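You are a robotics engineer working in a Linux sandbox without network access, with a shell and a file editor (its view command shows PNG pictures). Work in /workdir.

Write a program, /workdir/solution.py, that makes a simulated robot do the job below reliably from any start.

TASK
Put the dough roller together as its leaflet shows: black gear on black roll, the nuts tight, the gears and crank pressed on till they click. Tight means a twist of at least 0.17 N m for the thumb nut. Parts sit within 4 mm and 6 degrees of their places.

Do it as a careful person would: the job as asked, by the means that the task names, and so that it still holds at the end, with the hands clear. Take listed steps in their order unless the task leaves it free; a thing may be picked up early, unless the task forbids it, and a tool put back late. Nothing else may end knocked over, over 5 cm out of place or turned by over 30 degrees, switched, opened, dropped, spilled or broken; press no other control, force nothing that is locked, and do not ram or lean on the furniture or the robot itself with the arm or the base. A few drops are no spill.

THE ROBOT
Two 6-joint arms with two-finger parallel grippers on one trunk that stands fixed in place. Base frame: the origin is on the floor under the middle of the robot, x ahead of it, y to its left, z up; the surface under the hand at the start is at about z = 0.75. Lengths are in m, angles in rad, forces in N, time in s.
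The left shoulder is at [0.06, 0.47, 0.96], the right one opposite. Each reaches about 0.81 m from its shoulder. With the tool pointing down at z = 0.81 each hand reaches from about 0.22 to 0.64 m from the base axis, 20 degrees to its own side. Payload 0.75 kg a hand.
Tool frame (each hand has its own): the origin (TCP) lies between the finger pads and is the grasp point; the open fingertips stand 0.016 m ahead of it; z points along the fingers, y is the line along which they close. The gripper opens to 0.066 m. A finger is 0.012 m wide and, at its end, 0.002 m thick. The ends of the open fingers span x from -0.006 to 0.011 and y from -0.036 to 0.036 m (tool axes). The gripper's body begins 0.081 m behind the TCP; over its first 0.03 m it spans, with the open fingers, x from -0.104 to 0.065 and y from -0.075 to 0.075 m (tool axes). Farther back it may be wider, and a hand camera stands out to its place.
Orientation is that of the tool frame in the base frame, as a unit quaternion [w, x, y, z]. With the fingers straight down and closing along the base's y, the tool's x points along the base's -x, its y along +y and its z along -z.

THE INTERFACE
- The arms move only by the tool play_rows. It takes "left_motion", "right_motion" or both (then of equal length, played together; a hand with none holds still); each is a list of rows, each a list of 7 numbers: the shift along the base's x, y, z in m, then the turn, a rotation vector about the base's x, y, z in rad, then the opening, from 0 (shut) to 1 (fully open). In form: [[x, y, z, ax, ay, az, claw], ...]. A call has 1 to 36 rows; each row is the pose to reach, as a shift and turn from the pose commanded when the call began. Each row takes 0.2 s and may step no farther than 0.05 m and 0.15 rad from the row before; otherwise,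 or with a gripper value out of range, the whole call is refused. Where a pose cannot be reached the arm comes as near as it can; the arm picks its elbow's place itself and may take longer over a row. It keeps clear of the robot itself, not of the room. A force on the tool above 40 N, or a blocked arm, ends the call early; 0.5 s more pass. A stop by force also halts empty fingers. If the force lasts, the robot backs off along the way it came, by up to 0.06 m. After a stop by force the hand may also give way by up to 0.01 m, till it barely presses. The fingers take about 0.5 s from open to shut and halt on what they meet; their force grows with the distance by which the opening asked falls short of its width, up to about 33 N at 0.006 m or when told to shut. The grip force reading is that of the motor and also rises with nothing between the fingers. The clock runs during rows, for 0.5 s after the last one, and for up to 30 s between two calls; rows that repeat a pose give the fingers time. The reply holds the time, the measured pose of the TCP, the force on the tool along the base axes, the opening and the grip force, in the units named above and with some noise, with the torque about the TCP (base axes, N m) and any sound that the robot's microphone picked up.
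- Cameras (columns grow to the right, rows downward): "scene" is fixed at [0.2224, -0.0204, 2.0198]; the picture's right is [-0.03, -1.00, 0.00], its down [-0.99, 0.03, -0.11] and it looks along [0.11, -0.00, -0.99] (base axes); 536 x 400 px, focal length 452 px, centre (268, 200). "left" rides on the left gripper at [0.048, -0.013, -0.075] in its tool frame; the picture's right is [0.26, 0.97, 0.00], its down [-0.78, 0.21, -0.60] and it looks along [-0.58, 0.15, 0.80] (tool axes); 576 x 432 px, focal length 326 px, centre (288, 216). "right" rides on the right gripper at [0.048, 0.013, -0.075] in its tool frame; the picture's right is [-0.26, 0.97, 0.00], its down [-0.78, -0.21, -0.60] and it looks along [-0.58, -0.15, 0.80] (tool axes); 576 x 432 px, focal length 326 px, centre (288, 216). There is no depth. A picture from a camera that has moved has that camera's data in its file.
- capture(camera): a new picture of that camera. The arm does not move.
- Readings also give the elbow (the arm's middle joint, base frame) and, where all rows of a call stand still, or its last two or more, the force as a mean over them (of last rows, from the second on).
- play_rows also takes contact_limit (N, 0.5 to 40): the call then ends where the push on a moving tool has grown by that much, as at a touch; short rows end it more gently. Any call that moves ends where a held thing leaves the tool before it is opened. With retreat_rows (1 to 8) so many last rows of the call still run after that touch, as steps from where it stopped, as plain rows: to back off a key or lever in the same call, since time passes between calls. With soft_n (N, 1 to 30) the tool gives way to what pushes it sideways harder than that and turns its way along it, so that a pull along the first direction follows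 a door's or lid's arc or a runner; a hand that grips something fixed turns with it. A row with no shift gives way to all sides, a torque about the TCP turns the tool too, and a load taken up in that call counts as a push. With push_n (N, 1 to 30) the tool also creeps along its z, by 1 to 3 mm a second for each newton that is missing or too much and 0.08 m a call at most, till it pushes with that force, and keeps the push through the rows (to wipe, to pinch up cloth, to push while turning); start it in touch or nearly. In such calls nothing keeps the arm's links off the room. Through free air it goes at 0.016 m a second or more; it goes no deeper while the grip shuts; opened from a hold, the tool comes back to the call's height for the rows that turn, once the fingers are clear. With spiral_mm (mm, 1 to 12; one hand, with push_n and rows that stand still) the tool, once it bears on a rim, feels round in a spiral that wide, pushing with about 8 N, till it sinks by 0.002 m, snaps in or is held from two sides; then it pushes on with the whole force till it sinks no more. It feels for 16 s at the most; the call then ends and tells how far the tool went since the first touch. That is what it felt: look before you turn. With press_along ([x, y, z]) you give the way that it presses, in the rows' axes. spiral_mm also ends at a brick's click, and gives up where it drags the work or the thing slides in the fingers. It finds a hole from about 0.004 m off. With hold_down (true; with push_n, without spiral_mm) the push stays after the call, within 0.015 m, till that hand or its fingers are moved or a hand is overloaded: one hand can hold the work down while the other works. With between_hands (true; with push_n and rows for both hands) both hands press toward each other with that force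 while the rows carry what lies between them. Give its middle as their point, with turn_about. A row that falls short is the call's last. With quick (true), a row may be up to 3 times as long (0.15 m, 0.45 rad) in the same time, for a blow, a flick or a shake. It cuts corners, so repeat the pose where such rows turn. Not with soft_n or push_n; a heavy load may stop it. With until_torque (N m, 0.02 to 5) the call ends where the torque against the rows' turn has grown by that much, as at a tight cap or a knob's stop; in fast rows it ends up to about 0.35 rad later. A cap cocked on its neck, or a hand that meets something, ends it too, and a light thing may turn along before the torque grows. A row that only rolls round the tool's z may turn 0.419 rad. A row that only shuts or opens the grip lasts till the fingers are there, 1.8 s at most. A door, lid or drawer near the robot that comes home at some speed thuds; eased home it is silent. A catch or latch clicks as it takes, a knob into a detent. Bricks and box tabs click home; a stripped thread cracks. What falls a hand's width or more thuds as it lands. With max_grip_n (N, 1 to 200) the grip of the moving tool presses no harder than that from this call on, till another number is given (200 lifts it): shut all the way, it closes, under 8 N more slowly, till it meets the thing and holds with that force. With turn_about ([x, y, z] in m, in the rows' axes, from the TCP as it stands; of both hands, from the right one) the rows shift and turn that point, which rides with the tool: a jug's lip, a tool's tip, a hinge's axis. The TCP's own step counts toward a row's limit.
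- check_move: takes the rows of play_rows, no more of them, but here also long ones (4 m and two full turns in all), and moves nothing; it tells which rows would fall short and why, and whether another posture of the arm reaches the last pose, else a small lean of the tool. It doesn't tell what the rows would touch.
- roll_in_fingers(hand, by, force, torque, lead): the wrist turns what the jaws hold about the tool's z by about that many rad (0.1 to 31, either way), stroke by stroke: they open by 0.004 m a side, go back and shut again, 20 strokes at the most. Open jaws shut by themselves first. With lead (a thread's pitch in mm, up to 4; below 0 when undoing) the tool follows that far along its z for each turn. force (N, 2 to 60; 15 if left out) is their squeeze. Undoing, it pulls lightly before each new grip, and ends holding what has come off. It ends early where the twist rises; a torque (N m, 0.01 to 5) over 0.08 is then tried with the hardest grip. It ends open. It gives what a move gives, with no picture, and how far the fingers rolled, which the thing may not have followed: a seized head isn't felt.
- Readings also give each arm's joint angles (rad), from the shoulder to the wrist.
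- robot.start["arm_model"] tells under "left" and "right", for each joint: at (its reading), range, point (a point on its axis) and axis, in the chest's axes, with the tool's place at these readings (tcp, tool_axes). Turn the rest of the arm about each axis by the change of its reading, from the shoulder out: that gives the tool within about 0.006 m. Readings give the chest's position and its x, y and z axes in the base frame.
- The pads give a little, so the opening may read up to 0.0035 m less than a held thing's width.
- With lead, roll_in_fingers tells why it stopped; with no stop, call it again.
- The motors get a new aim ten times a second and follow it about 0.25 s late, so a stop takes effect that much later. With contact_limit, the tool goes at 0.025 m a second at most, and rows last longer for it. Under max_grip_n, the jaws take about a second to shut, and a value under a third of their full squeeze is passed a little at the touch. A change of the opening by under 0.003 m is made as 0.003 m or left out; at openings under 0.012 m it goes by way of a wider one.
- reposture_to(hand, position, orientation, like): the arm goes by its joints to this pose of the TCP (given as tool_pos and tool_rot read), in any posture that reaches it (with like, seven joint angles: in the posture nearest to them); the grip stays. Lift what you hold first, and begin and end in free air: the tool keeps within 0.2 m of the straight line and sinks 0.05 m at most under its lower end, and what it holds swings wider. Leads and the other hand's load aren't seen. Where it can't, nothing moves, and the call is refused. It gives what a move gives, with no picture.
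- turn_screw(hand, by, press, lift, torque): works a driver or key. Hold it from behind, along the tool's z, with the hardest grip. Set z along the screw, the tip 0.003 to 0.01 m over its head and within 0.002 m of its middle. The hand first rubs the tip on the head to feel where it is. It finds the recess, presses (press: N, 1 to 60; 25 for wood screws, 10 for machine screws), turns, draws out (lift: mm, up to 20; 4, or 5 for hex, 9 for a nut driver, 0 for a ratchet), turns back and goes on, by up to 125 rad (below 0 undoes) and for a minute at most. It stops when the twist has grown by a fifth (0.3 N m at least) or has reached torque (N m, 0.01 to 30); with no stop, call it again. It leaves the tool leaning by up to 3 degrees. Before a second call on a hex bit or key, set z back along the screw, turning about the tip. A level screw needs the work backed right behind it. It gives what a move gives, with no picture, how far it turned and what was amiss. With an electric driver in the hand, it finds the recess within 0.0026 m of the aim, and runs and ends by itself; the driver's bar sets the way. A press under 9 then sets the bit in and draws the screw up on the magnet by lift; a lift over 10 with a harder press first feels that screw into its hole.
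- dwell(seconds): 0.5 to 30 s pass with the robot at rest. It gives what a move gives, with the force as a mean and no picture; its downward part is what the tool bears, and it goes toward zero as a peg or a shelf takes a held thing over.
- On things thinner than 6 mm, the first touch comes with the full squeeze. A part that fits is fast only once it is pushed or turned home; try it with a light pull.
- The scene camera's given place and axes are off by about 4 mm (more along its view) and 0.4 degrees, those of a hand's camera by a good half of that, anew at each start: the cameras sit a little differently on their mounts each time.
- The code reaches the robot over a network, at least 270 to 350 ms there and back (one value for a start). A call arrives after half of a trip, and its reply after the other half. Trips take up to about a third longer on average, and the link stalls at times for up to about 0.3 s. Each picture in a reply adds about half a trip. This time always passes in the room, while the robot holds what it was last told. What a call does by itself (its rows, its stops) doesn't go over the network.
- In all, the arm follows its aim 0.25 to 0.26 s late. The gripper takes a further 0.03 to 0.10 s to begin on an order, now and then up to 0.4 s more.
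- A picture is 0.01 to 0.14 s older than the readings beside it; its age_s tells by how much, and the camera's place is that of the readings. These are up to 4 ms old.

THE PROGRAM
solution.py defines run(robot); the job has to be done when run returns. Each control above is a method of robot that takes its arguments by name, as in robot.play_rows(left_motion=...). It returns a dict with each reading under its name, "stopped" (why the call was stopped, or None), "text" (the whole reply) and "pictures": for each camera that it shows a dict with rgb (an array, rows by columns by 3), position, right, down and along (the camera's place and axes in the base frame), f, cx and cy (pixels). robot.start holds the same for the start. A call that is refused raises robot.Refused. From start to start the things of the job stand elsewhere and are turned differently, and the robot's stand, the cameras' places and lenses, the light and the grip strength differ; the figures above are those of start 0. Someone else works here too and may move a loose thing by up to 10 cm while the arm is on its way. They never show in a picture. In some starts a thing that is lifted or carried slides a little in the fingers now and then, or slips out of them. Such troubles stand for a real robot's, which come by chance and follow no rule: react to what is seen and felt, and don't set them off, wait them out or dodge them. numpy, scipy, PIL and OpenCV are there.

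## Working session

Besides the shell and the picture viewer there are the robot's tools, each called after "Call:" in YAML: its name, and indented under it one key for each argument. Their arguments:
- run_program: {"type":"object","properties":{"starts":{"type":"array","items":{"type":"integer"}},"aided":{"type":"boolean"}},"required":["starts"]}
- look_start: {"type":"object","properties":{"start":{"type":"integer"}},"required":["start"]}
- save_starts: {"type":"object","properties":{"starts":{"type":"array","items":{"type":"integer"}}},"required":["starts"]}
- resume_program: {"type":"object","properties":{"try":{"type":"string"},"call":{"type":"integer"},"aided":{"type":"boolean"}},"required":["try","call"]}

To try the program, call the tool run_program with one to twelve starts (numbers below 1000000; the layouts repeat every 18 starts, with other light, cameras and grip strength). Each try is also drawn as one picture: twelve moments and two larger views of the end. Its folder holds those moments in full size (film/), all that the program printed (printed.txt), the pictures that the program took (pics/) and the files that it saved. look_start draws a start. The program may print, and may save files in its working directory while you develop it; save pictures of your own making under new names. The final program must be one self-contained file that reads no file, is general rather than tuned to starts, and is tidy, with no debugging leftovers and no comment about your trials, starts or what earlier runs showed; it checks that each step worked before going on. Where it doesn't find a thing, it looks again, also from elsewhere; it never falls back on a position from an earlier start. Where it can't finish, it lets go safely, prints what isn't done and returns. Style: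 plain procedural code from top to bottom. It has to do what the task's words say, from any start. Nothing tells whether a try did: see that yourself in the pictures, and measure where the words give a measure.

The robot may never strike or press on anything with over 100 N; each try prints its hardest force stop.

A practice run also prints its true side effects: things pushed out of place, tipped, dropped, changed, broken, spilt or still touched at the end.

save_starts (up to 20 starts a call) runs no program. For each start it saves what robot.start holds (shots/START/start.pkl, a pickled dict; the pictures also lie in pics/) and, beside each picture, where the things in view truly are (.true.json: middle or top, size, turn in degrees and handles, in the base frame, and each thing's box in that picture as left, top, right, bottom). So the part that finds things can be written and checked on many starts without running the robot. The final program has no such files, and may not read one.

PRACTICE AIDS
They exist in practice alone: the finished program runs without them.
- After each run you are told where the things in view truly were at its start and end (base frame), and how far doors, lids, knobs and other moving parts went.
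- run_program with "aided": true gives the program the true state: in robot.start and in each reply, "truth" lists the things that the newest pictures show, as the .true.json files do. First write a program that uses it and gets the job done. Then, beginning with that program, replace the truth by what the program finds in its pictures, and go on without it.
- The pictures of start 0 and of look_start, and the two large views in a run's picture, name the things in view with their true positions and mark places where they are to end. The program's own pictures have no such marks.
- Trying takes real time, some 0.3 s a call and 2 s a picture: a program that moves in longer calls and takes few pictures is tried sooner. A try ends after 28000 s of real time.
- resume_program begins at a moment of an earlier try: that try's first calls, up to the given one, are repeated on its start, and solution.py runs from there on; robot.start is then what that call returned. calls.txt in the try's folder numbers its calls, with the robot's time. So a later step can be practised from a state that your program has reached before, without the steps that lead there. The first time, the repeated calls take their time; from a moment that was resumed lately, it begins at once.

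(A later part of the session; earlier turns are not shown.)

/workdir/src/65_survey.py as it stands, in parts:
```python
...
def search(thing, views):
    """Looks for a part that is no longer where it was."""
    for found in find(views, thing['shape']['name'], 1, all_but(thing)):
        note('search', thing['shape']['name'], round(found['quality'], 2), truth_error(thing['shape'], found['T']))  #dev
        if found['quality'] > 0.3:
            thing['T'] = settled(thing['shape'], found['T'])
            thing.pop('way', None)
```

```bash
cd /workdir && cat dev/a5.py && grep -h "second look" runs/026_start*/trace.txt | cut -c1-220 | head -5; for s in runs/026_start*; do grep -E "PLAN|second look" $s/trace.txt | awk -v s=$s '/PLAN/{n=$0} /second look/{split(n,a," "); print substr(s,15), a[3],a[4], $0}' ; done | grep -vE " (tray|chute) " | cut -c1-230 | head -70
```

```text
import re,glob,sys,numpy as np
np.set_printoptions(precision=1,suppress=True,linewidth=200)
E={};S=[]
for run in sys.argv[1:]:
  for f in sorted(glob.glob(f'runs/{int(run):03d}_start*/trace.txt')):
    s=f.split('/')[1];L=open(f).read().split('\n');name=None;cnt=None
    for k,l in enumerate(L):
        m=re.search(r'PLAN (.*?) [\di]',l)
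        if m: name=m.group(1)
        m=re.search(r'  frame (\S+) (\S+) \[(\d+)\]',l)
        if m: cnt=int(m.group(3))
        m=re.search(r'^\[(\d+).*entry (.*?) (\d) (\S+) seen \((\S+) (\S+) (\S+)\) of (\S+)',l)
        if m:
            n=m.group(2);a=int(m.group(3));j=float(m.group(4));v=[float(m.group(i)) for i in (5,6,7)];seen=-v[0]*-1 if n in('black gear','white gear','crank') else v[2]
            E.setdefault(n,[]).append((s,int(m.group(1)),a,j,seen,float(m.group(8)),cnt))
        m=re.search(r'^\[(\d+).*second look (\S+) (\S+) \[(.*?)\] \[(.*?)\] \[(.*?)\] \[(.*?)\]',l)
        if m: S.append((s,m.group(1),name,float(m.group(2)),float(m.group(3)),m.group(4),np.array(m.group(6).split(),float),np.array(m.group(7).split(),float)))
for n,e in E.items():
    d=np.array([x[4]-x[3] for x in e]);print(n,len(e),'rejected',sum(x[4]>=x[5]+min(x[2],2) for x in e),'seen-joint sd %.1f'%d.std(),'big:',[(x[0][1:],x[1],x[2],x[3],x[4],x[6]) for x in e if abs(x[4]-x[3])>2])
print(np.sort([x[3] for x in E['nut']]))
print(len(S),'second looks; slid accepted:')
for x in S:
    if x[4]>x[3]+0.04: print(*x)
print('big found:')
for x in S:
    if x[4]<=x[3]+0.04 and (np.abs(x[6][:3]).max()>3 or np.abs(x[6][3:]).max()>4): print(*x[:7])
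[201 528s cpu64 p61]   second look 0.59 0.59 [430 429 471] [0.68 0.68 0.52] [-1.63 -0.29  1.42 -0.94 -0.52 -0.39] [-2.33 -2.39  2.33 -0.37 -0.09 -0.09] at [403.  11. 858.] up [-0.01  0.02  1.  ] err [ 3. -0. -0.] tilt 1
[522 1174s cpu89 p130]   second look 0.7 0.71 [183 214] [0.82 0.73] [ 0.36 -0.41 -5.55 -0.44 -0.96  0.42] [ 0.39 -0.49 -5.61 -0.45 -0.92  0.41] at [406.  81. 883.] up [ 0.01 -0.    1.  ] err [ 2. -1. -6.] tilt 1
[580 1286s cpu92 p139]   second look 0.64 0.64 [239 226] [0.78 0.67] [ 0.22  0.23  4.75 -0.41 -0.54 -0.25] [ 0.2   0.28  4.79 -0.24 -0.42 -0.16] at [407.  82. 892.] up [-0. -0.  1.] err [ 3. -1. -1.] tilt 1
[663 1461s cpu101 p156]   second look 0.67 0.69 [29 38] [0.72 0.76] [ 0.54 -0.07  0.5  -0.2  -0.32 -0.  ] [ 0.4   0.01  0.71  0.08 -0.29 -0.  ] at [357. -60. 881.] up [-0.   -0.01  1.  ] err [ 3. -1. -1.] tilt 0
[1394 2890s cpu145 p269]   second look 0.85 0.85 [168 149] [0.91 0.93] [-1.66  2.07 -2.33  0.15  1.02  0.92] [-1.47  2.07 -2.15  0.14  0.85  0.88] at [368.  10. 871.] up [-0. -0.  1.] err [ 2. -1. -1.] tilt 1
20 cpu61 p53] [201 528s cpu64 p61]   second look 0.59 0.59 [430 429 471] [0.68 0.68 0.52] [-1.63 -0.29  1.42 -0.94 -0.52 -0.39] [-2.33 -2.39  2.33 -0.37 -0.09 -0.09] at [403.  11. 858.] up [-0.01  0.02  1.  ] err [ 3. -0. -0.] til
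20 cpu85 p120] [522 1174s cpu89 p130]   second look 0.7 0.71 [183 214] [0.82 0.73] [ 0.36 -0.41 -5.55 -0.44 -0.96  0.42] [ 0.39 -0.49 -5.61 -0.45 -0.92  0.41] at [406.  81. 883.] up [ 0.01 -0.    1.  ] err [ 2. -1. -6.] tilt 1
20 cpu85 p120] [580 1286s cpu92 p139]   second look 0.64 0.64 [239 226] [0.78 0.67] [ 0.22  0.23  4.75 -0.41 -0.54 -0.25] [ 0.2   0.28  4.79 -0.24 -0.42 -0.16] at [407.  82. 892.] up [-0. -0.  1.] err [ 3. -1. -1.] tilt 1
20 cpu97 p146] [663 1461s cpu101 p156]   second look 0.67 0.69 [29 38] [0.72 0.76] [ 0.54 -0.07  0.5  -0.2  -0.32 -0.  ] [ 0.4   0.01  0.71  0.08 -0.29 -0.  ] at [357. -60. 881.] up [-0.   -0.01  1.  ] err [ 3. -1. -1.] tilt 0
20 cpu142 p258] [1394 2890s cpu145 p269]   second look 0.85 0.85 [168 149] [0.91 0.93] [-1.66  2.07 -2.33  0.15  1.02  0.92] [-1.47  2.07 -2.15  0.14  0.85  0.88] at [368.  10. 871.] up [-0. -0.  1.] err [ 2. -1. -1.] tilt 1
20 cpu147 p275] [1445 3001s cpu150 p284]   second look 0.72 0.73 [344 329 318] [0.76 0.82 0.71] [-2.25 -0.24 -1.28 -0.17  1.46  0.37] [-2.25 -0.19 -1.29 -0.16  1.47  0.37] at [452.   8. 890.] up [-0.02 -0.    1.  ] err [ 3. -1. -1
21 cpu67 p71] [266 730s cpu70 p79]   second look 0.66 0.67 [417 382 500] [0.7  0.79 0.62] [ 0.2   0.22  0.04 -0.6   0.05  0.21] [ 0.04  0.25  0.13 -0.6   0.15  0.21] at [406.   6. 861.] up [0.01 0.01 1.  ] err [ 3. -1.  1.] tilt 1
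21 cpu265 p266] [1452 3385s cpu267 p273]   second look 0.72 0.72 [210 141] [0.83 0.93] [ 0.66 -1.78 -1.74 -0.18  0.68  0.6 ] [ 0.7  -1.85 -1.72 -0.2   0.67  0.62] at [370.   3. 911.] up [-0.01 -0.02  1.  ] err [ 3. -1. -0.] tilt 1
21 cpu269 p281] [1506 3500s cpu271 p290]   second look 0.71 0.71 [190 352 347] [0.79 0.78 0.72] [ 0.13 -0.22  0.29 -0.17  0.92  0.46] [ 0.1  -0.24  0.23 -0.18  0.93  0.46] at [455.   4. 889.] up [-0.02 -0.01  1.  ] err [ 2. -1.  1
23 cpu63 p46] [170 475s cpu67 p54]   second look 0.66 0.65 [385 421 416] [0.73 0.55 0.79] [ 1.83 -2.6  -3.1  -0.78  0.05 -0.03] [ 1.84 -2.8  -3.24 -0.43  0.09  0.1 ] at [400. -10. 852.] up [0.   0.01 1.  ] err [-8.  0. -1.] tilt 1
23 cpu107 p143] [652 1469s cpu112 p153]   second look 0.46 0.45 [52 99] [0.69 0.5 ] [ 0.44 -1.17  0.69  0.79  1.9  -0.  ] [ 0.66 -1.62  0.35  0.33  1.83  0.  ] at [356.  63. 880.] up [-0.02 -0.04  1.  ] err [-8. -0. -1.] tilt 1
23 cpu107 p143] [671 1506s cpu115 p159]   second look 0.54 0.6 [29 55] [0.58 0.61] [-0.38  1.03 -1.91  0.89  0.35  0.  ] [  5.19  -8.46 -10.2    0.93   0.24   0.  ] at [357.  63. 875.] up [-0.02 -0.01  1.  ] err [-8.  1. -1.] tilt
25 cpu52 p34] [124 364s cpu55 p42]   second look 0.7 0.63 [405 298 488] [0.69 0.78 0.73] [ 0.34 -2.45  1.6   0.07 -0.56  0.12] [ 2.59 -3.16 -0.08  0.09 -0.43 -0.11] at [400.  12. 859.] up [-0.01 -0.    1.  ] err [0. 5. 2.] tilt 0
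25 cpu109 p133] [655 1464s cpu113 p141]   second look 0.47 0.49 [24 57] [0.42 0.6 ] [-2.08  0.98  5.38 -0.31  0.21 -0.  ] [ -1.65  -5.53   6.94 -30.13  -7.9   -0.17] at [363.  84. 878.] up [0.01 0.   1.  ] err [5. 6. 3.] tilt 10
25 cpu109 p133] [682 1522s cpu115 p147]   second look 0.48 0.53 [41 34] [0.63 0.55] [ 0.77 -1.63 -0.75 -0.4   0.14 -0.01] [ 2.92 -3.14 -3.28 -0.49 -0.03 -0.01] at [359.  79. 872.] up [0.02 0.02 1.  ] err [3. 5. 1.] tilt 12
25 cpu153 p229] [1277 2682s cpu155 p238]   second look 0.71 0.72 [260 343 163] [0.77 0.74 0.74] [-1.21 -0.16 -0.52  0.66 -0.28  0.81] [-1.22  0.03 -0.58  0.82 -0.27  0.8 ] at [451.  10. 889.] up [0.01 0.01 1.  ] err [ 0.  4. -1.] 
26 cpu53 p40] [151 441s cpu56 p48]   second look 0.68 0.68 [387 408 297] [0.75 0.65 0.76] [-2.38 -1.48  3.2   0.14 -0.61  0.02] [-2.56 -1.45  3.37  0.17 -0.48  0.02] at [402.   7. 860.] up [-0.01 -0.    1.  ] err [ 5. -4.  0.] til
26 cpu112 p182] [961 2121s cpu115 p189]   second look 0.68 0.68 [ 94 104] [0.74 0.71] [ 0.21  0.88 -0.92 -0.   -1.15  0.26] [ 0.41  0.97 -1.2  -0.   -1.19  0.19] at [ 417. -157.  835.] up [ 0.01  0.25 -0.97]
26 cpu118 p196] [1019 2240s cpu121 p203]   second look 0.53 0.53 [121 115] [0.73 0.68] [ 3.   -0.77 -0.34  0.   -0.93  0.01] [ 3.2  -0.75 -0.6   0.   -1.02  0.07] at [ 384. -156.  833.] up [ 0.01 -0.86 -0.5 ] err [ 3. -7. -1.] til
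26 cpu132 p238] [1242 2734s cpu134 p247]   second look 0.64 0.64 [295 153 309] [0.64 0.67 0.71] [-0.44 -1.52 -1.09  0.13 -0.39 -0.18] [-0.41 -1.44 -1.05  0.17 -0.39 -0.2 ] at [451.   3. 888.] up [0.01 0.   1.  ] err [ 4. -6. -2.] 
27 cpu58 p46] [170 470s cpu62 p54]   second look 0.58 0.58 [399 433 371] [0.68 0.58 0.59] [-0.32 -0.64  0.19 -1.24  0.12 -0.45] [-0.8  -0.43  0.85 -1.4  -0.12 -0.72] at [402.   0. 858.] up [0.01 0.02 1.  ] err [ 0.  0. -0.] tilt 0
27 cpu210 p256] [1380 3072s cpu213 p265]   second look 0.41 0.65 [179 235 362] [0.34 0.44 0.51] [-0.84 -5.39 -0.86 -5.22  3.56 -1.06] [-1.63 11.09 -7.82  7.62  1.65  0.62] at [451.  -3. 886.] up [-0.06 -0.09  0.99] err [-6. -4.  4
27 cpu210 p256] [1450 3227s cpu216 p275]   second look 0.66 0.66 [157 433 169] [0.68 0.65 0.79] [-0.53  0.61  2.68 -1.46 -0.15  0.52] [-0.56  0.69  2.7  -1.44 -0.15  0.51] at [456.  -1. 888.] up [-0.02 -0.    1.  ] err [ 1. -1. -1
29 cpu67 p62] [220 578s cpu71 p70]   second look 0.62 0.62 [429 500 319] [0.55 0.67 0.75] [ 0.41 -1.01 -1.49 -0.96 -0.36 -0.5 ] [ 0.3  -0.02 -1.52 -0.68 -0.13 -0.27] at [398.   9. 854.] up [-0.01  0.02  1.  ] err [ 2. -1. -0.] til
29 cpu100 p140] [549 1253s cpu104 p150]   second look 0.65 0.66 [43 40] [0.72 0.68] [-1.02  1.54  4.18  0.06 -0.38 -0.  ] [-1.25 -0.03  4.35 -6.84  0.51  0.02] at [356. -58. 884.] up [-0.  0.  1.] err [ 2. -0.  1.] tilt 3
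29 cpu121 p185] [883 1916s cpu125 p195]   second look 0.52 0.51 [68 95] [0.58 0.65] [-0.35  0.24  0.    0.98  1.07 -0.01] [-1.26  1.52  0.71  4.73  3.14 -0.04] at [448.  78. 888.] up [-0.03 -0.01  1.  ] err [ 4. -2. -1.] tilt 1
29 cpu121 p185] [931 2022s cpu128 p203]   second look 0.47 0.46 [92 84] [0.54 0.6 ] [ 0.07  0.5   1.46  0.2  -0.07 -0.01] [ 0.49  0.32  1.13  0.13 -0.24 -0.01] at [450.  81. 895.] up [-0.02 -0.02  1.  ] err [ 4. -2.  0.] tilt 4
29 cpu121 p185] [1056 2275s cpu134 p218]   second look 0.47 0.48 [84 91] [0.54 0.56] [ 0.12  0.2  -1.33  0.15 -0.23 -0.  ] [ 0.85 -0.28 -2.03  0.13 -0.69 -0.  ] at [447.  81. 884.] up [-0.01 -0.    1.  ] err [ 5. -1. -1.] tilt 5
29 cpu146 p254] [1351 2847s cpu149 p262]   second look 0.58 0.58 [128 142] [0.75 0.67] [ 4.02  0.52 -0.91 -0.07 -1.98 -0.94] [ 4.1   0.57 -1.05 -0.07 -2.01 -1.02] at [ 380. -152.  832.] up [ 0.03 -0.87 -0.5 ] err [ 2. -3. -0.] til
29 cpu167 p310] [1629 3479s cpu170 p319]   second look 0.69 0.69 [246 464 260] [0.74 0.63 0.9 ] [-0.7   0.01 -1.91  0.52 -0.65  0.44] [-0.76  0.06 -1.94  0.53 -0.62  0.43] at [449.   9. 887.] up [0.01 0.01 1.  ] err [ 3. -2. -0.] 
30 cpu53 p40] [154 416s cpu56 p48]   second look 0.66 0.66 [427 413 308] [0.68 0.6  0.81] [-1.51 -1.74  0.35 -0.38 -0.07  0.02] [-1.31 -1.73  0.22 -0.43 -0.23  0.01] at [416.   4. 857.] up [0.   0.01 1.  ] err [-2.  0. -1.] tilt 1
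30 cpu74 p98] [417 957s cpu78 p108]   second look 0.71 0.72 [180 153] [0.8  0.74] [ 0.12 -0.28 -0.72 -0.22 -0.55  0.03] [ 0.01 -0.17 -0.56 -0.24 -0.37 -0.  ] at [418. -65. 882.] up [0.01 0.   1.  ] err [-2. -0. -1.] tilt 0
30 cpu113 p190] [1026 2176s cpu116 p197]   second look 0.67 0.67 [ 96 116] [0.71 0.75] [ 3.18 -1.15 -1.21  0.   -1.05 -1.35] [ 3.41 -1.07 -1.42  0.   -1.08 -1.42] at [ 404. -157.  834.] up [ 0.02 -0.87 -0.5 ] err [-2. -1. -1.] til
30 cpu193 p264] [1402 3170s cpu196 p273]   second look 0.67 0.67 [394 294 415] [0.71 0.77 0.67] [-1.62 -0.22 -1.2   0.19  1.06  0.12] [-1.63 -0.11 -1.2   0.26  1.07  0.1 ] at [468.   4. 889.] up [-0.02  0.    1.  ] err [-1.  0. -1
31 cpu64 p46] [179 478s cpu67 p54]   second look 0.65 0.65 [424 392 440] [0.62 0.82 0.6 ] [-0.68 -0.56  0.77  0.04 -0.34 -0.09] [-0.9  -0.89  0.67 -0.04 -1.19  0.04] at [414.   5. 859.] up [ 0. -0.  1.] err [-2. -0.  1.] tilt 0
31 cpu126 p145] [605 1427s cpu130 p155]   second look 0.65 0.64 [48 31] [0.72 0.75] [-0.9  -2.36  2.46 -0.01  0.09  0.  ] [-0.62 -2.33  2.02 -0.26 -0.01  0.  ] at [371. -64. 885.] up [0.   0.01 1.  ] err [-3. -1. -0.] tilt 4
31 cpu126 p145] [639 1503s cpu133 p162]   second look 0.62 0.63 [26 63] [0.74 0.68] [-0.45  0.79  0.36 -0.28  0.11  0.  ] [ 0.41  2.17 -0.07  6.3  -2.29 -0.05] at [372. -64. 882.] up [-0.01  0.01  1.  ] err [-3. -1. -1.] tilt 4
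31 cpu140 p174] [776 1807s cpu144 p184]   second look 0.59 0.6 [52 31] [0.61 0.68] [ 0.29  1.61  0.17 -0.07  0.01  0.  ] [ 0.57  1.75  0.1  -0.05 -0.04  0.  ] at [463. -64. 880.] up [ 0. -0.  1.] err [-1. -1. -1.] tilt 0
31 cpu168 p244] [1323 2824s cpu171 p251]   second look 0.58 0.58 [110  99] [0.71 0.68] [ 2.05 -1.42 -1.05  0.   -1.57  0.34] [ 2.   -1.52 -0.9   0.   -1.65  0.35] at [ 398. -157.  832.] up [ 0.04 -0.87 -0.5 ] err [-3. -2. -1.] til
31 cpu197 p318] [1668 3576s cpu199 p327]   second look 0.69 0.69 [404 304 388] [0.76 0.74 0.68] [-0.44 -8.18  4.58 -6.77  0.63  0.38] [-0.46 -8.2   4.53 -6.77  0.63  0.38] at [461.   5. 903.] up [-0.   -0.11  0.99] err [-1. -2.  3
31 cpu197 p318] [1708 3667s cpu201 p335]   second look 0.75 0.74 [189 330 338] [0.79 0.82 0.74] [-0.52 -1.35 -3.63 -0.56  0.2  -0.32] [-0.29 -1.4  -3.42 -0.62  0.19 -0.35] at [463.   6. 886.] up [-0.   -0.01  1.  ] err [-2. -1. -0
33 cpu59 p34] [134 382s cpu62 p42]   second look 0.7 0.71 [500 292 455] [0.69 0.74 0.75] [-2.27  2.47 -0.28  0.04 -1.35 -0.24] [-2.41  2.35 -0.44  0.25 -0.81 -0.21] at [ 379. -104.  856.] up [0.02 0.01 1.  ] err [ 2. -1.  0.] tilt
33 cpu108 p108] [435 1065s cpu111 p115]   second look 0.74 0.74 [272 233] [0.79 0.74] [ 0.37  0.63 -2.89  0.35  0.74  0.34] [ 0.4   0.69 -2.86  0.35  0.54  0.28] at [376. -37. 880.] up [ 0.01 -0.01  1.  ] err [ 2. -1. -1.] tilt 2
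33 cpu131 p143] [655 1537s cpu133 p150]   second look 0.72 0.72 [47 29] [0.76 0.77] [-0.58 -1.76  2.08  0.12 -0.19  0.  ] [-0.47 -1.56  1.93  0.34 -0.23  0.  ] at [ 332. -177.  883.] up [ 0. -0.  1.] err [-1. -1. -1.] tilt 5
33 cpu157 p203] [1003 2222s cpu160 p210]   second look 0.76 0.76 [498 431] [0.83 0.71] [ 2.03  2.51 -2.95  1.02 -1.16  0.44] [ 2.05  2.57 -2.96  1.03 -1.16  0.46] at [ 381. -209.  931.] up [0.02 0.03 1.  ] err [ 2. -2. -4.] tilt 2
33 cpu168 p229] [1177 2575s cpu170 p241]   second look 0.69 0.69 [121 198] [0.74 0.79] [ 1.79 -2.6   1.36 -0.81  0.6   0.63] [ 1.92 -2.57  1.51 -0.82  0.57  0.61] at [ 342. -111.  871.] up [-0.08 -0.01  1.  ] err [  0. -14.   0.] 
33 cpu168 p229] [1211 2648s cpu172 p247]   second look 0.67 0.67 [126 154] [0.79 0.72] [-1.8  -1.41 -0.65 -1.63  1.45 -0.28] [-1.67 -1.37 -0.44 -1.62  1.43 -0.27] at [339. -98. 869.] up [-0.08 -0.    1.  ] err [-1. -1. -2.] tilt 5
33 cpu168 p229] [1250 2722s cpu174 p254]   second look 0.69 0.69 [182 205] [0.72 0.83] [ 2.26  0.99  1.35  1.23 -1.61  0.37] [ 2.18  1.01  1.17  1.21 -1.57  0.38] at [342. -99. 878.] up [0.04 0.03 1.  ] err [-0. -3.  0.] tilt 2
33 cpu177 p261] [1327 2880s cpu179 p270]   second look 0.68 0.68 [277 295 296] [0.7  0.68 0.79] [ 1.43 -0.34 -0.46  0.21  0.92  0.29] [ 1.42 -0.17 -0.46  0.33  0.95  0.27] at [424. -98. 892.] up [-0.01  0.    1.  ] err [ 1. -3. -0
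34 cpu58 p56] [218 578s cpu61 p64]   second look 0.66 0.66 [392 426 476] [0.72 0.69 0.66] [-1.57 -0.7   0.63 -0.35 -0.39 -0.55] [-1.62 -0.7   0.63 -0.36 -0.36 -0.55] at [405.   8. 858.] up [-0.    0.01  1.  ] err [3. 0. 2.] tilt 1
34 cpu58 p56] [261 679s cpu65 p72]   second look 0.4 0.67 [415 371 500] [0.44 0.48 0.38] [ 1.05 -0.42  1.67  0.15  5.97  1.02] [-6.71  1.16 -2.06  0.94 18.15  2.41] at [405.   4. 859.] up [ 0.11 -0.01  0.99] err [ 2. -7.  7.] tilt
34 cpu68 p76] [295 778s cpu71 p84]   second look 0.7 0.7 [417 466 500] [0.72 0.85 0.63] [ 1.14 -1.55 -3.2  -0.37 -0.21 -0.13] [ 0.98 -1.47 -3.08 -0.28 -0.11 -0.13] at [404.   5. 853.] up [-0.    0.01  1.  ] err [ 2. -3. -1.] tilt 
34 cpu109 p174] [789 1806s cpu112 p184]   second look 0.6 0.6 [ 79 103] [0.67 0.68] [ 0.18 -0.39 -0.01  0.33  0.7  -0.  ] [ 0.36 -0.49 -0.13  0.33  0.62 -0.  ] at [363.  78. 882.] up [0.01 0.   1.  ] err [ 3. -2. -1.] tilt 4
34 cpu129 p226] [1165 2498s cpu131 p233]   second look 0.53 0.52 [101 114] [0.69 0.77] [ 1.56 -1.7   0.85 -0.   -1.15 -1.58] [ 1.5  -1.8   0.97 -0.   -1.04 -1.45] at [ 382. -150.  835.] up [ 0.01 -0.86 -0.51] err [-0. -2.  1.] til
34 cpu154 p270] [1395 3013s cpu156 p279]   second look 0.45 0.53 [228 148] [0.67 0.6 ] [ 8.03  3.23  4.37  6.64 -2.52 -2.29] [ 6.52 -6.59  5.7  -3.75 -1.46 -3.62] at [373.   1. 873.] up [0.03 0.11 0.99] err [ 7. -7.  5.] tilt 1
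34 cpu162 p293] [1477 3207s cpu164 p302]   second look 0.73 0.73 [308 327 310] [0.82 0.71 0.81] [-1.41  0.15 -2.95  0.34  1.35  0.73] [-1.43  0.14 -3.01  0.32  1.35  0.73] at [454.   5. 887.] up [-0.03  0.01  1.  ] err [ 3. -3. -0
36 cpu71 p58] [225 616s cpu74 p66]   second look 0.59 0.59 [420 404 486] [0.6  0.62 0.65] [-1.51 -0.87  1.54 -1.17 -0.51 -0.63] [-1.67 -0.82  1.69 -1.1  -0.5  -0.59] at [401.  13. 859.] up [-0.01  0.02  1.  ] err [-3.  3.  1.] til
36 cpu71 p58] [274 729s cpu78 p74]   second look 0.61 0.61 [413 494 457] [0.62 0.68 0.62] [ 2.97 -0.47 -1.4   0.85 -1.99  0.44] [ 2.82 -0.4  -1.32  0.89 -1.84  0.45] at [401.   8. 854.] up [-0.03 -0.01  1.  ] err [-4.  0. -1.] til
36 cpu94 p122] [520 1241s cpu98 p132]   second look 0.74 0.74 [230 135] [0.82 0.75] [-0.18  0.3  -0.7  -0.51 -1.03  0.19] [-0.26  0.3  -0.53 -0.46 -1.31  0.29] at [401. -58. 879.] up [ 0.02 -0.01  1.  ] err [-3. -0. -0.] tilt 3
36 cpu104 p140] [609 1429s cpu109 p150]   second look 0.74 0.74 [271 178] [0.81 0.79] [ 1.43 -0.64 -4.35  0.24 -0.89  0.2 ] [ 1.48 -0.69 -4.48  0.28 -0.83  0.26] at [404.  82. 883.] up [0.   0.01 1.  ] err [-5. -1. -4.] tilt 1
36 cpu104 p140] [656 1528s cpu112 p158]   second look 0.78 0.78 [237 224] [0.83 0.84] [-1.1   0.91  2.6  -0.08  0.6  -0.12] [-1.15  0.99  2.74 -0.03  0.4  -0.1 ] at [405.  85. 890.] up [-0.03  0.01  1.  ] err [-4. -0. -1.] tilt 2
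36 cpu186 p305] [1677 3637s cpu189 p317]   second look 0.61 0.63 [153 192] [0.81 0.85] [-1.31  1.08 -1.11 -3.32  0.11 -0.03] [-1.21  1.17 -1.1  -3.27  0.04 -0.  ] at [367.   8. 874.] up [-0.01 -0.07  1.  ] err [-5. -6.  0.] tilt 4
36 cpu186 p305] [1695 3672s cpu191 p322]   second look 0.54 0.54 [115 195] [0.87 0.68] [ 0.54 -1.96  1.43 -1.89 -0.35 -0.08] [ 0.94  0.25  1.18  0.44 -0.57 -0.15] at [368.   8. 875.] up [ 0.   -0.05  1.  ] err [-4. -5.  1.] tilt 3
36 cpu240 p343] [1813 3991s cpu242 p350]   second look 0.54 0.56 [122 216] [0.81 0.75] [-1.85 -0.02  1.02 -1.38  0.82  1.11] [-1.72  0.07  1.06 -1.33  0.81  1.09] at [370.  19. 915.] up [-0.01 -0.03  1.  ] err [-3.  1.  0.] tilt 2
36 cpu244 p358] [1880 4133s cpu246 p367]   second look 0.54 0.55 [409 361 367] [0.36 0.72 0.66] [-1.19 -6.51  5.16 -7.86  0.57  0.4 ] [ 0.23 -3.83 10.33 -6.97  1.62  0.16] at [453.  17. 902.] up [ 0.   -0.13  0.99] err [-1.  2.  3
36 cpu244 p358] [1914 4212s cpu248 p375]   second look 0.69 0.69 [354 286 219] [0.73 0.73 0.72] [-0.57  1.2  -3.59  1.38  0.1  -0.18] [-0.49  0.98 -3.52  1.21  0.06 -0.16] at [451.  18. 885.] up [-0.01  0.02  1.  ] err [-2.  2. -0
```

```bash
cd /workdir && sed -n '/^def belief/,$p' src/40_vision.py | head -150; cat src/45_calibration.py
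```

```text
def belief(spreads, R=np.eye(3)):
    """The information matrix of a pose with these spreads (three shifts, three turns) along the axes R."""
    A = np.kron(np.eye(2), R)
    return A @ np.diag(np.array(spreads, float) ** -2) @ A.T


def fit(views, shape, T, prior, reaches=(6, 4, 3, 2), others=(), doubt=1):
    """Refines a pose on the edges in some views. Each view may see it a little shifted, as its camera's pose is not exact,
    and with its outline a little grown or shrunk, as blur does that."""
    expected, n = T, len(views)
    seen, growths = [T] * n, np.zeros(n)
    links = [np.linalg.inv(camera_doubt(view, T[:3, 3], scale)) for view, scale in zip(views, np.ones(n) * doubt)]
    firmness = [(view['blur'] * max(0.35 * MM * view['f'] / norm(apply(T, shape['middle']) - view['T'][:3, 3]), 0.4)) ** -2 for view in views]
    for step, reach in enumerate(reaches):
        if step % 2 == 0:
            samples = [edges_in_view(view, shape, S, others) for view, S in zip(views, seen)]
        matches = [edge_matches(view, shape, S, index, outline, growth, reach) if len(index) > 4 else None
                   for view, S, (index, outline), growth in zip(views, seen, samples, growths)]
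        base, pull = np.zeros((n + 1, 7, n + 1, 7)), np.zeros((n + 1, 7))
        base[n, :6, n, :6], base[n, 6, n, 6], pull[n, :6] = prior + sum(links), 1, prior @ difference(expected, T)
        for k, link in enumerate(links):
            base[k, :6, k, :6], base[k, :6, n, :6], base[n, :6, k, :6], base[k, 6, k, 6] = link, -link, -link, firmness[k]
            pull[k] = np.r_[link @ difference(T, seen[k]), -firmness[k] * growths[k]]
            pull[n, :6] -= pull[k, :6]
        x = np.zeros((n + 1, 7))
        for width in np.maximum(reach * np.array([0.6, 0.45, 0.3, 0.25]), 0.7):
            H, g, informations = base.copy(), pull.copy(), np.zeros((n, 6, 6))
            for k, match in enumerate(matches):
                if match:
                    offsets, weights, J = match
                    shares = weights * np.exp(-0.5 * ((offsets - (J @ x[k])[:, None]) / width) ** 2)
                    shares *= 0.4 / (shares.sum(1, keepdims=True) + 0.3)
                    own = J.T * shares.sum(1) @ J
                    H[k, :, k] += own
                    g[k] += J.T @ np.sum(shares * offsets, 1)
                    informations[k] = own[:6, :6] - np.outer(own[6, :6], own[6, :6]) / (own[6, 6] + firmness[k])
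            x = np.linalg.solve(H.reshape(7 * n + 7, -1), g.ravel()).reshape(-1, 7)
        T, seen, growths = nudged(T, x[n, :6]), [nudged(S, move[:6]) for S, move in zip(seen, x)], growths + x[:n, 6]
    hits = [np.max(m[1] * np.exp(-0.5 * (m[0] - (m[2] @ move)[:, None]) ** 2), 1) if m else np.zeros(0) for m, move in zip(matches, x)]
    return dict(T=T, seen=seen, informations=informations, growths=growths, counts=np.array([len(h) for h in hits]),
                edges=np.array([h.mean() if len(h) else 0 for h in hits]))


def colour_fit(view, shape, T, others):
    """How much of the shape's colour lies inside its outline, and how much beside it."""
    eye = apply(inv(T), view['T'][:3, 3])
    index, outline = visible_edges(shape, eye)
    shares = []
    for points in colour_probes(shape, eye, index[outline], 3.5 * norm(eye) / view['f']):
        points = apply(T, points)
        points = points[unblocked(view, points, others)]
        shares.append(colour_share(view, pixels(view['image'], project(view, points)[0]), shape['tint']).mean() if len(points) > 3 else 0.5)
    return shares


# ---------------------------------------------------------------- calibration

LYING_FLAT = [0.05, 0.05, 0.3 * MM, 0.0005, 0.0005, 0.3]


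def find_mount(arm, views):
    """Finds where the camera sits on its gripper, from the outline of the fingers in the mean of some pictures."""
    tips = make_shape(mirrored([KINDS['finger']['solids'][0] + EY * views[0]['width'] / 2], 1), 1)
    image = np.mean([view['image'] for view in views], 0, np.float32)
    view = dict(views[0], image=image, T=arm['mount'], free=np.full(views[0]['size'], 255, np.uint8), spread=(1e-5, 1e-4), blur=0.01)
    view['free'][260:] = view['free'][:, :4] = view['free'][:, -4:] = 0
    index, outline = edges_in_view(view, tips, np.eye(4), ())
    index = index[outline & (tips['edge'][index, 2] > -0.028)]
    edge, eye = tips['edge'][index], arm['mount'][:3, 3]
    outward = unit(np.cross(tips['tangent'][index], eye - edge)) * 0.7 * MM
    outward *= np.sign(np.sum(outward * tips['sides'][index].sum(1), 1))[:, None]
    shifts = (np.indices((13, 9, 13)).reshape(3, -1).T - (6, 4, 6)) * 1.2 * MM
    outside, inside = (pixels(image.mean(2), project(view, edge + s * outward + shifts[:, None])[0]) for s in (1, -1))
    contrast = np.mean(np.clip(outside - inside, -30, 30) * (inside > 0), 1)
    found = fit([view], tips, pose(shifts[contrast.argmax()]), belief([0.003] * 3 + [0.003] * 3), (6, 4, 3, 2))
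    arm['mount'] = inv(found['T']) @ arm['mount']
    for view in views:
        place_view(view)


def sightings_of(thing, views, found, least=0.3):
    return [dict(thing=thing, view=view, in_camera=inv(view['T']) @ seen, information=information)
            for view, seen, information, edges, count in zip(views, found['seen'], found['informations'], found['edges'], found['counts'])
            if edges > least and count > 25]


def calibrate(sightings, views):
    """Adjusts both arms' errors, the scene camera and the landmarks' poses till all sightings agree."""
    landmarks = list({id(s['thing']): s['thing'] for s in sightings}.values())
    slots = {id(thing): 54 + 6 * k for k, thing in enumerate(landmarks)}
    for tolerance in (1e5, 1e3, 100, 20, 10, 10):
        spreads = np.r_[CALIBRATION_SPREAD, CALIBRATION_SPREAD, 0.004, 0.004, 0.008, [0.007] * 3, LYING_FLAT * len(landmarks)]
        levels = [np.r_[0, 0, t['T'][2, 3] - TABLE_Z, np.cross(EZ, t['T'][:3, 2])] for t in landmarks]
        H = np.diag(spreads ** -2)
        g = -H @ np.concatenate([ARMS['left']['calibration'], ARMS['right']['calibration'], SCENE_CALIBRATION] + levels)
        for s in sightings:
            view, arm, J = s['view'], s['view']['arm'], np.zeros((6, len(g)))
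            if arm:
                q = view['joints'][arm['hand']]
                tool, load = tool_pose(arm, q), gravity_load(arm, q)
                seen = tool @ arm['mount'] @ s['in_camera']
                by_joint, first = jacobian(arm, q + joint_error(arm, q), seen[:3, 3]), 12 + 12 * arm['side']
                J[:, first:first + 24] = np.c_[by_joint, by_joint * load, by_joint * np.tanh(load / 0.05),
                                               lever(tool[:3, 3], seen[:3, 3]) @ np.kron(np.eye(2), tool[:3, :3])]
            else:
                seen = nudged(view['given'], SCENE_CALIBRATION) @ s['in_camera']
                J[:, 48:54] = lever(view['T'][:3, 3], seen[:3, 3])
            J[:, slots[id(s['thing'])] + np.arange(6)] = -np.eye(6)
            gap = difference(s['thing']['T'], seen)
            W = s['information'] @ np.linalg.inv(np.eye(6) + camera_doubt(view, seen[:3, 3]) @ s['information'])
            s['misfit'] = gap @ W @ gap
            W /= 1 + s['misfit'] / tolerance
            H += J.T @ W @ J
            g += J.T @ W @ gap
        x = np.linalg.solve(H, g)
        ARMS['left']['calibration'] += x[:24]
        ARMS['right']['calibration'] += x[24:48]
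        SCENE_CALIBRATION[:] += x[48:54]
        for thing in landmarks:
            thing['T'] = nudged(thing['T'], x[slots[id(thing)]:][:6])
    for view in views:
        place_view(view)


def sight_frame(frame, view):
    """Finds the frame in a picture whose camera's pose is only roughly known."""
    eye, middle = view['T'][:3, 3], apply(frame['T'], frame['shape']['middle'])
    guesses = np.array([nudged(frame['T'], np.r_[(middle - eye) * farther, unit(middle - eye) * roll], middle)
                        for roll in np.linspace(-0.15, 0.15, 9) for farther in (-0.08, -0.04, 0, 0.04, 0.08)])
    fits = [fit([view], frame['shape'], T, belief([0.02] * 3 + [0.06] * 3), (9, 7, 5, 4, 3, 2))
            for _, T in scan(view, frame['shape'], guesses, 0.08, 3)]
    return sightings_of(frame, [view], max(fits, key=lambda found: found['edges'][0]))
```

```bash
cd /workdir && sed -n '/^def camera_doubt/,/^def belief/p' src/40_vision.py; grep -n "spread" src/*.py | grep -v "spreads" | cut -c1-200; cat src/60_moving.py
```

```text
def camera_doubt(view, point, scale=1):
    """Covariance of a pose at this point that comes from the doubt about the camera's own pose."""
    L = lever(view['T'][:3, 3], point)
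    return L @ np.diag(np.repeat(view['spread'], 3) ** 2) @ L.T * scale ** 2


def belief(spreads, R=np.eye(3)):
src/10_geom.py:121:            skin += [np.r_[p, planes[i, :3], index] for p in spread(corners[[i, j, n + j, n + i]], spacing)]
src/10_geom.py:123:            skin += [np.r_[p, planes[n + end, :3], index] for p in spread(solid[end], spacing)]
src/10_geom.py:145:def spread(polygon, spacing):
src/10_geom.py:146:    """Evenly spread points in a convex polygon."""
src/40_vision.py:70:                size=np.array(picture['rgb'].shape[:2]), spread=(1.5 * MM, 0.0015), blur=1.0)
src/40_vision.py:72:        view.update(width=arm['width'], spread=(0.7 * MM, 0.003))
src/40_vision.py:280:    return L @ np.diag(np.repeat(view['spread'], 3) ** 2) @ L.T * scale ** 2
src/45_calibration.py:12:    view = dict(views[0], image=image, T=arm['mount'], free=np.full(views[0]['size'], 255, np.uint8), spread=(1e-5, 1e-4), blur=0.01)
src/77_pushing.py:39:    spread, track = 0.85 * feet.reshape(-1, 2).std(0) * MM, [thing['T']]
src/77_pushing.py:42:        swing = np.cross(lever_arm, way / 6) / (spread @ spread + lever_arm @ lever_arm)
src/80_fitting.py:21:    fits = [fit(views, frame['shape'], frame['T'], belief([spread, spread, 0.0003, 0.001, 0.001, 5 * spread]), reaches, all_but(frame) + list(others), 2)
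src/80_fitting.py:22:            for spread, reaches in ((0.001, (10, 7, 5, 3, 2)), (0.008, (26, 18, 12, 8, 5, 3, 2)))]


# ---------------------------------------------------------------- moving the arms
# The joints sag under load and stick within a band of friction. Each move aims past its goal by both, and ends with the
# aim back in the middle of the band, so that the arm stays put. What is still missing is learnt as it goes.

SAG = np.array([0, 3.5, 2.2, 12.6, 3.9, 3.4]) * 1e-3
BAND = np.array([2.6, 11, 4, 2.3, 2.6, 2.2]) * 1e-3
BAND_PER_LOAD = np.array([0, 1.23, 0.72, 0.6, 1.5, 0]) * 1e-3
LINK = {}
SOUNDS = []


class Setback(Exception):
    """Something did not go as planned; the step is to be tried again."""


def call(control, **arguments):
    reply = getattr(LINK['robot'], control)(**arguments)
    take_readings(reply)
    SOUNDS.extend(line for line in reply['text'].split('heard:')[1:])
    return reply


def look(camera):
    return make_view(camera, LINK['robot'].capture(camera=camera)['pictures'][camera])


def tool_of(arm):
    return tool_pose(arm, arm['q'])


def resting_aim(arm, q):
    return q - SAG * gravity_load(arm, q) + arm['trim'].mean(0)


def reposture(arm, aim):
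    """Sends the arm by its joints, which also makes its commanded pose known. Returns whether it agreed to go."""
    T = chain(arm, aim)[0]
    x, y, z, w = Rotation.from_matrix(T[:3, :3]).as_quat().tolist()
    try:
        reply = call('reposture_to', hand=arm['hand'], position=T[:3, 3].tolist(), orientation=[w, x, y, z], like=np.insert(aim, 2, 0).tolist())
    except LINK['robot'].Refused:
        return False
    arm['aim'] = None if reply['stopped'] else aim
    if reply['stopped']:
        raise Setback(f"stopped: {reply['stopped']}")
    return True


def take_aim(arm):
    """Makes sure that the arm's commanded pose is known; failing all else, it is taken to be where the arm rests."""
    if arm['aim'] is None and not reposture(arm, resting_aim(arm, arm['q'])):
        arm['aim'] = resting_aim(arm, arm['q'])


def play(aims, **options):
    """Plays lists of joint aims, one list of equal length for each hand that is to move."""
    for hand in aims:
        take_aim(ARMS[hand])
    hands = list(aims)
    both = np.stack([np.vstack([ARMS[hand]['aim'], aims[hand]]) for hand in hands], 1)
    flanges = np.stack([chain(ARMS[hand], both[:, k])[0] for k, hand in enumerate(hands)], 1)
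    rows = []
    for k in range(1, len(both)):
        steps = np.array([difference(a, b) for a, b in zip(flanges[k], flanges[k - 1])])
        pieces = int(max(norm(steps[:, :3]).max() / 0.045, norm(steps[:, 3:]).max() / 0.14)) + 1
        rows += list(np.linspace(both[k - 1], both[k], pieces + 1)[1:])
    for first in range(0, len(rows), 36):
        motions = {}
        for k, hand in enumerate(hands):
            arm, part = ARMS[hand], np.array(rows[first:first + 36])[:, k]
            origin = chain(arm, arm['aim'])[0]
            motions[hand + '_motion'] = [difference(T, origin).tolist() + [arm['claw']] for T in chain(arm, part)[0]]
            arm['aim'] = part[-1]
        reply = call('play_rows', **motions, **options)
        if reply['stopped'] or 'short' in reply['text']:
            for hand in hands:
                ARMS[hand]['aim'] = None
            break
    return reply


def friction_band(arm, q):
    return BAND + BAND_PER_LOAD * np.abs(gravity_load(arm, q))


def aims_along(arm, qs, hold=2, rest=True):
    """The aims that take the joints through these angles, and the way that each joint goes last."""
    qs = np.reshape(qs, (-1, 6))
    steps = np.diff(np.vstack([arm['q'], qs]), axis=0)
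    ways = np.clip(steps * np.sqrt(len(qs)) / 0.0008, -1, 1)
    band = friction_band(arm, qs) + (arm['trim'][1] - arm['trim'][0]) / 2
    aims = resting_aim(arm, qs) + 0.9 * ways * band
    return np.vstack([aims] + [aims[-1]] * hold + [resting_aim(arm, qs[-1])] * rest), ways[-1]


def follow(arm, qs, learning=0.0, hold=2, **options):
    """Moves through some postures, one a row."""
    aims, ways = aims_along(arm, qs, hold)
    reply = play({arm['hand']: aims}, **options)
    if reply['stopped']:
        raise Setback(f"stopped: {reply['stopped']}")
    missing = np.clip(np.reshape(qs, (-1, 6))[-1] - arm['q'], -0.008, 0.008)
    arm['trim'] = np.clip(arm['trim'] + learning * missing * np.array([np.clip(-ways, 0, 1), np.clip(ways, 0, 1)]) ** 2, -0.02, 0.02)
    return reply


def nearest_posture(arm, tool, like):
    """The posture for a tool pose. A pose that lies just too far is reached with the tool leaning a little."""
    leaning = np.r_[0, 0, 0, unit(np.cross(tool[:3, 2], tool[:3, 3] - arm['shoulder']))]
    for lean in np.arange(0, 0.12, 0.004):
        options = postures(arm, nudged(tool, lean * leaning))[0]
        distances = np.where(options[:, 2] > 0.33, np.abs(options - like).max(1), 9)
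        if distances.min() < 0.9:
            return options[distances.argmin()]
    raise Setback('out of reach')


def straight(arm, tool, step, start=None):
    """Postures along the straight way to a tool pose."""
    q = arm['q'] if start is None else start
    origin = tool_pose(arm, q)
    change, qs = difference(tool, origin), []
    count = int(max(norm(change[:3]), 0.15 * norm(change[3:])) / step) + 1
    for share in np.arange(1, count + 1) / count:
        q = nearest_posture(arm, nudged(origin, change * share), q)
        qs.append(q)
    return np.array(qs)


def miss(arm, tool):
    gap = difference(tool, tool_of(arm))
    return max(norm(gap[:3]), 0.08 * norm(gap[3:]))


def glide(arm, tool, step=0.012, within=None):
    """Moves the tool straight through free air and, if asked, corrects till it is within so much of the pose."""
    follow(arm, straight(arm, tool, step), 0.3)
    for _ in range(4):
        if within is None or miss(arm, tool) < within:
            break
        follow(arm, straight(arm, tool, step), 0.5)


def line_up(arm, tool, point, way, size, within=0.4 * MM):
    """Corrects the tool's pose so that a point riding on it lies true across the way. The light joints, which step more
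    finely than the shoulder and the elbow, do it alone where they can."""
    along = np.outer(way, way)
    weights = np.block([[np.eye(3) - 0.8 * along, 0 * along], [0 * along, size * (0.35 * np.eye(3) + 0.65 * along)]])
    for attempt in range(8):
        now = tool_of(arm)
        gap = weights @ lever(now[:3, 3], point) @ difference(tool, now)
        if norm(gap) < within * (1 + 0.1 * attempt):
            break
        for joints in ([0, 3, 4, 5], range(6)):
            J, step = (weights @ jacobian(arm, arm['q'], point))[:, joints], np.zeros(6)
            step[joints] = np.linalg.solve(J.T @ J + 1e-4 * np.eye(len(joints)), J.T @ gap)
            if norm(gap - J @ step[joints]) < 0.8 * within:
                break
        follow(arm, arm['q'] + step, 0.4)
    note('  line_up', attempt, round(norm(gap) * 1000, 2))  #dev


def run_along(arm, corners):
    """Plays a way between postures in rows, with a gentle start and end. Returns whether the arm got there."""
    qs = np.vstack([joint_line(a, b, 0.02)[1:] for a, b in zip([arm['q']] + corners, corners)])
    tools = chain(arm, np.vstack([arm['q'], qs]))[0]
    lengths = np.maximum.reduce([norm(np.diff(tools[:, :3, 3], axis=0)) / 0.036, np.abs(np.diff(np.vstack([arm['q'], qs]), axis=0)).max(1) / 0.14,
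                                 np.linalg.norm(np.diff(tools[:, :3, :3], axis=0), axis=(1, 2)) / 0.18])
    progress = np.cumsum(lengths / np.clip(np.minimum(np.cumsum(lengths), np.cumsum(lengths[::-1])[::-1]) / 2 + 0.3, 0, 1))
    qs = qs[np.unique(np.r_[np.searchsorted(progress, np.arange(1, progress[-1])), len(qs) - 1])]
    stretched = np.abs(qs[:, 4]) < 0.2
    for part in np.split(np.arange(len(qs)), np.flatnonzero(np.diff(stretched)) + 1):
        last = qs[min(part[-1] + stretched[part[0]], len(qs) - 1)]
        if not (stretched[part[0]] and reposture(arm, resting_aim(arm, last))):
            follow(arm, np.vstack([qs[part[:-1]], last]), hold=1)
        if np.abs(arm['q'] - last).max() > 0.06:
            return False
    return True


def travel(arm, goal):
    """Takes the arm through free air to a posture: in rows or, where they fall short, by its joints."""
    arm['trim'] *= 0.7
    for in_rows in (True, False):
        corners = route(arm, goal, max(arm['width'], arm['claw'] * OPEN))
        if corners is None:
            raise Setback('no free way')
        if in_rows and run_along(arm, corners):
            return
    for a, b in zip([arm['q']] + corners, corners):
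        if not all(reposture(arm, resting_aim(arm, q)) for q in joint_line(a, b, 0.5)[1:]):
            raise Setback('the arm finds no way')


def spin(arm, angle, **options):
    """Rolls the tool about its own z with the last joint alone."""
    take_aim(arm)
    axis = chain(arm, arm['aim'])[0][:3, 2]
    rows = [[0, 0, 0] + (axis * a).tolist() + [arm['claw']] for a in np.linspace(0, angle, int(abs(angle) / 0.41) + 2)[1:]]
    reply = call('play_rows', **{arm['hand'] + '_motion': rows}, **options)
    arm['aim'] = None if reply['stopped'] or 'short' in reply['text'] else arm['aim'] + np.eye(6)[5] * angle * arm['side']
    return reply


def set_fingers(arm, width, rows=1, **options):
    arm['claw'] = float(np.clip(width / OPEN, 0, 1))
    take_aim(arm)
    return play({arm['hand']: [arm['aim']] * rows}, **options)


def parking_posture(arm):
    return postures(arm, pose((0.24, -0.44 * arm['side'], 1.1), np.diag([-1.0, 1, -1])))[0, 0]


def park(arm):
    if not arm['held'] and np.abs(arm['q'] - parking_posture(arm)).max() > 0.2:
        travel(arm, parking_posture(arm))
```

```bash
cd /workdir && cat > dev/a6.py <<'E'
import re,glob,sys,numpy as np
np.set_printoptions(precision=1,suppress=True,linewidth=200)
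R={}
for run in sys.argv[1:]:
  for f in sorted(glob.glob(f'runs/{int(run):03d}_start*/trace.txt')):
    s=f.split('/')[1];name=None
    for l in open(f):
        m=re.search(r'PLAN (.*?) [\di]',l)
        if m: name=m.group(1)
        m=re.search(r'^\[(\d+).*  frame (\S+) (\S+) \[(\d+)\] \[(.*?)\]',l)
        if m: R.setdefault(name,[]).append((s,int(m.group(1)),float(m.group(2)),float(m.group(3)),int(m.group(4)),np.array(m.group(5).split(),float)))
for n,r in R.items():
    d=np.array([x[5] for x in r]);c=np.array([x[4] for x in r]);mv=np.array([x[3]>x[2]+0.03 for x in r])
    print(n,len(r),'counts',np.percentile(c,[5,50,95]),'mean',d.mean(0),'sd',d.std(0),'moved used',mv.sum(),'|z|>3:',(np.abs(d[:,2])>3).sum(),'of those moved',(mv&(np.abs(d[:,2])>3)).sum())
if len(sys.argv)>1:
  for n in('nut','bar'):
    last=None
    for x in R[n]:
        if x[0]!=last: print();print(n,x[0],end=' ');last=x[0]
        print('%d:%.0f%s'%(x[4],x[5][2],'m'*(x[3]>x[2]+0.03)),end=' ')
E
python3 dev/a6.py 26 | cut -c1-420
```

```text
None 24 counts [391.1 500.  500. ] mean [-0.3 -0.1 -0.1 -0.   0.  -0. ] sd [0.8 0.6 0.5 0.1 0.1 0.1] moved used 0 |z|>3: 0 of those moved 0
block 88 counts [158.7 260.5 419.2] mean [ 0.2 -0.1 -0.2 -0.1  0.  -0. ] sd [1.  1.  1.4 0.2 0.2 0.1] moved used 3 |z|>3: 7 of those moved 0
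idler roll 37 counts [ 61.2 136.  185.8] mean [-0.3  0.7 -0.3  0.1  0.  -0. ] sd [0.7 1.1 0.7 0.2 0.2 0.2] moved used 0 |z|>3: 0 of those moved 0
drive roll 38 counts [ 25.4 138.  201.3] mean [ 1.   1.2  0.2  0.4 -0.3  0.2] sd [0.8 1.3 0.7 0.4 0.3 0.2] moved used 4 |z|>3: 0 of those moved 0
bar 104 counts [ 88.8 176.  270.8] mean [ 0.3 -0.2 -0.1 -0.   0.1  0. ] sd [0.7 0.7 0.9 0.1 0.1 0.1] moved used 2 |z|>3: 2 of those moved 0
nut 242 counts [ 74.2 220.  500. ] mean [ 0.3 -0.2  0.3  0.  -0.   0. ] sd [1.1 1.  1.  0.2 0.2 0.3] moved used 8 |z|>3: 3 of those moved 0
black gear 45 counts [ 92.6 187.  346.8] mean [-0.3  0.9  0.2  0.2 -0.1  0. ] sd [0.7 0.7 0.6 0.2 0.1 0.3] moved used 1 |z|>3: 0 of those moved 0
white gear 43 counts [155.2 228.  247.5] mean [ 0.3  1.2  1.2  0.2 -0.   0.1] sd [1.2 1.7 1.5 0.2 0.2 0.2] moved used 4 |z|>3: 6 of those moved 2
cover 34 counts [ 12.4 287.5 385.1] mean [-0.1  0.1 -0.3 -0.  -0.  -0. ] sd [0.8 0.6 0.7 0.1 0.2 0.1] moved used 0 |z|>3: 0 of those moved 0
crank 43 counts [ 63.3  81.  119.7] mean [ 0.5  1.   0.7  0.1  0.  -0.1] sd [1.2 0.7 0.4 0.1 0.1 0.2] moved used 1 |z|>3: 0 of those moved 0
guard 76 counts [  0.  111.5 246.5] mean [-0.2  1.8  0.2  0.1  0.   0.2] sd [1.9 4.  1.6 0.3 0.1 1.1] moved used 19 |z|>3: 9 of those moved 2
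block -0.0 left [ 8 counts [160.5 235.5 322.6] mean [-0.2 -0.7  0.1 -0.1 -0.1  0. ] sd [0.5 0.6 0.4 0.1 0.1 0. ] moved used 0 |z|>3: 0 of those moved 0

nut 026_start20 311:1 290:2 294:2 295:2 304:2 303:2 297:2 218:-1 143:-1 129:-1 236:-1 207:-1 228:-1 180:-1 107:-0 107:-0 92:-1 342:-0 
nut 026_start21 306:-0 297:-0 306:0 500:0 500:0 500:0 102:1 69:0 38:0 469:-0 124:1 127:1 132:2 346:-1 
nut 026_start23 309:3 308:3 309:3 202:0 158:1 144:0 107:3 95:3 78:0m 96:-0 98:3 95:3 103:-4 112:0 99:0m 97:3 140:3 97:-3 
nut 026_start25 500:-0 500:1 500:1 271:0 240:0 220:0 51:-0 67:-1 72:1 77:3 100:-0 104:-1m 93:2 93:2 77:3 60:0 240:1 101:0 53:0 87:-1m 500:0 
nut 026_start26 500:-0 500:0 500:0 287:1 268:1 213:1 244:0 229:0 234:3m 192:-0 122:0 120:0 109:0 353:-1 
nut 026_start27 362:-1m 347:-1m 325:1 201:-0 170:-0 153:-0 101:-0 52:-0 36:-0 500:-0 127:-1 158:-1 155:-1 325:0 
nut 026_start29 259:0 250:0 230:0 237:0 262:0 266:0 254:0 220:0 500:1 500:2 500:-0 227:-1 216:1 229:3 198:0m 112:-1 95:-1 93:-1 95:-1 110:-0 110:-0 124:-1 109:-1 114:-0 103:0 103:-0 104:-0 104:0 113:-0 111:-1 128:2 99:-0 112:-1 115:-0 98:-0 100:-1 100:-0 114:-0 122:-1 122:-1 123:2 123:-1 99:0 141:-1 133:-0 120:-0 109:-1 354:-0 
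nut 026_start30 330:0 314:1 315:2 171:0 145:0 126:0 57:1 61:-0 63:0 152:0 121:1 108:1 106:1 386:-0 
nut 026_start31 260:1 261:1 263:-1 266:0 273:1 266:1 249:0 242:1 251:1 255:0 256:0 253:-1 253:-0 264:0 245:2 259:0 321:1 332:1 283:0 292:1 321:0 286:0 273:-0 500:1 95:-0 78:1 74:0 86:-0 108:0 115:1 110:2 332:-1 
nut 026_start33 244:1 237:1 242:1 500:-0 470:0 444:1 251:1 252:1 249:1 242:2 238:2 434:-0 404:-0 441:-0 500:-2 
nut 026_start34 359:-0 355:0 364:1 271:0 206:-0 158:-0 243:1 259:0 252:1 249:1 252:0 253:0 260:1 270:0 180:-0 117:0 99:0 99:1 298:0 
nut 026_start36 430:0 407:1 389:0 122:-1 302:1 282:3 287:1 186:0 218:1 220:1 178:-0 115:0 133:-1 111:0 272:-0 
bar 026_start20 162:-1 139:-1 129:-1 171:-1 154:-1 179:-1 178:-0 185:-1 186:-1 173:-1 183:-1 177:-2 153:-1 171:-1 176:-1 174:-1 161:-2 150:-1 
bar 026_start21 177:-0 157:-1 116:-0 202:0 174:0 161:0 
bar 026_start23 186:-3 134:2 123:0 219:0 208:0 217:0m 
bar 026_start25 152:-0 149:1 114:0 326:1 264:0 190:1 
bar 026_start26 176:-0 148:0 120:-0 120:1 88:1 77:0m 
bar 026_start27 313:-1 262:-1 202:-1 228:-1 201:-1 175:-1 
bar 026_start29 166:-0 124:-0 120:-0 62:1 63:0 93:0 
bar 026_start30 285:1 240:1 225:1 237:1 272:0 264:0 188:-0 232:1 201:1 179:1 
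bar 026_start31 252:0 232:1 174:-1 215:2 186:1 149:1 
bar 026_start33 160:-0 116:0 114:-0 182:-0 154:-1 152:-1 110:1 
bar 026_start34 316:0 272:1 208:-3 69:1 62:0 112:1 
bar 026_start36 209:1 175:0 143:-2 148:-3 164:0 163:0 144:-2 204:0 198:1 161:1 203:1 185:1 190:1 187:1 184:0 218:-0 235:-0 187:0 189:0 190:0 174:1 
```

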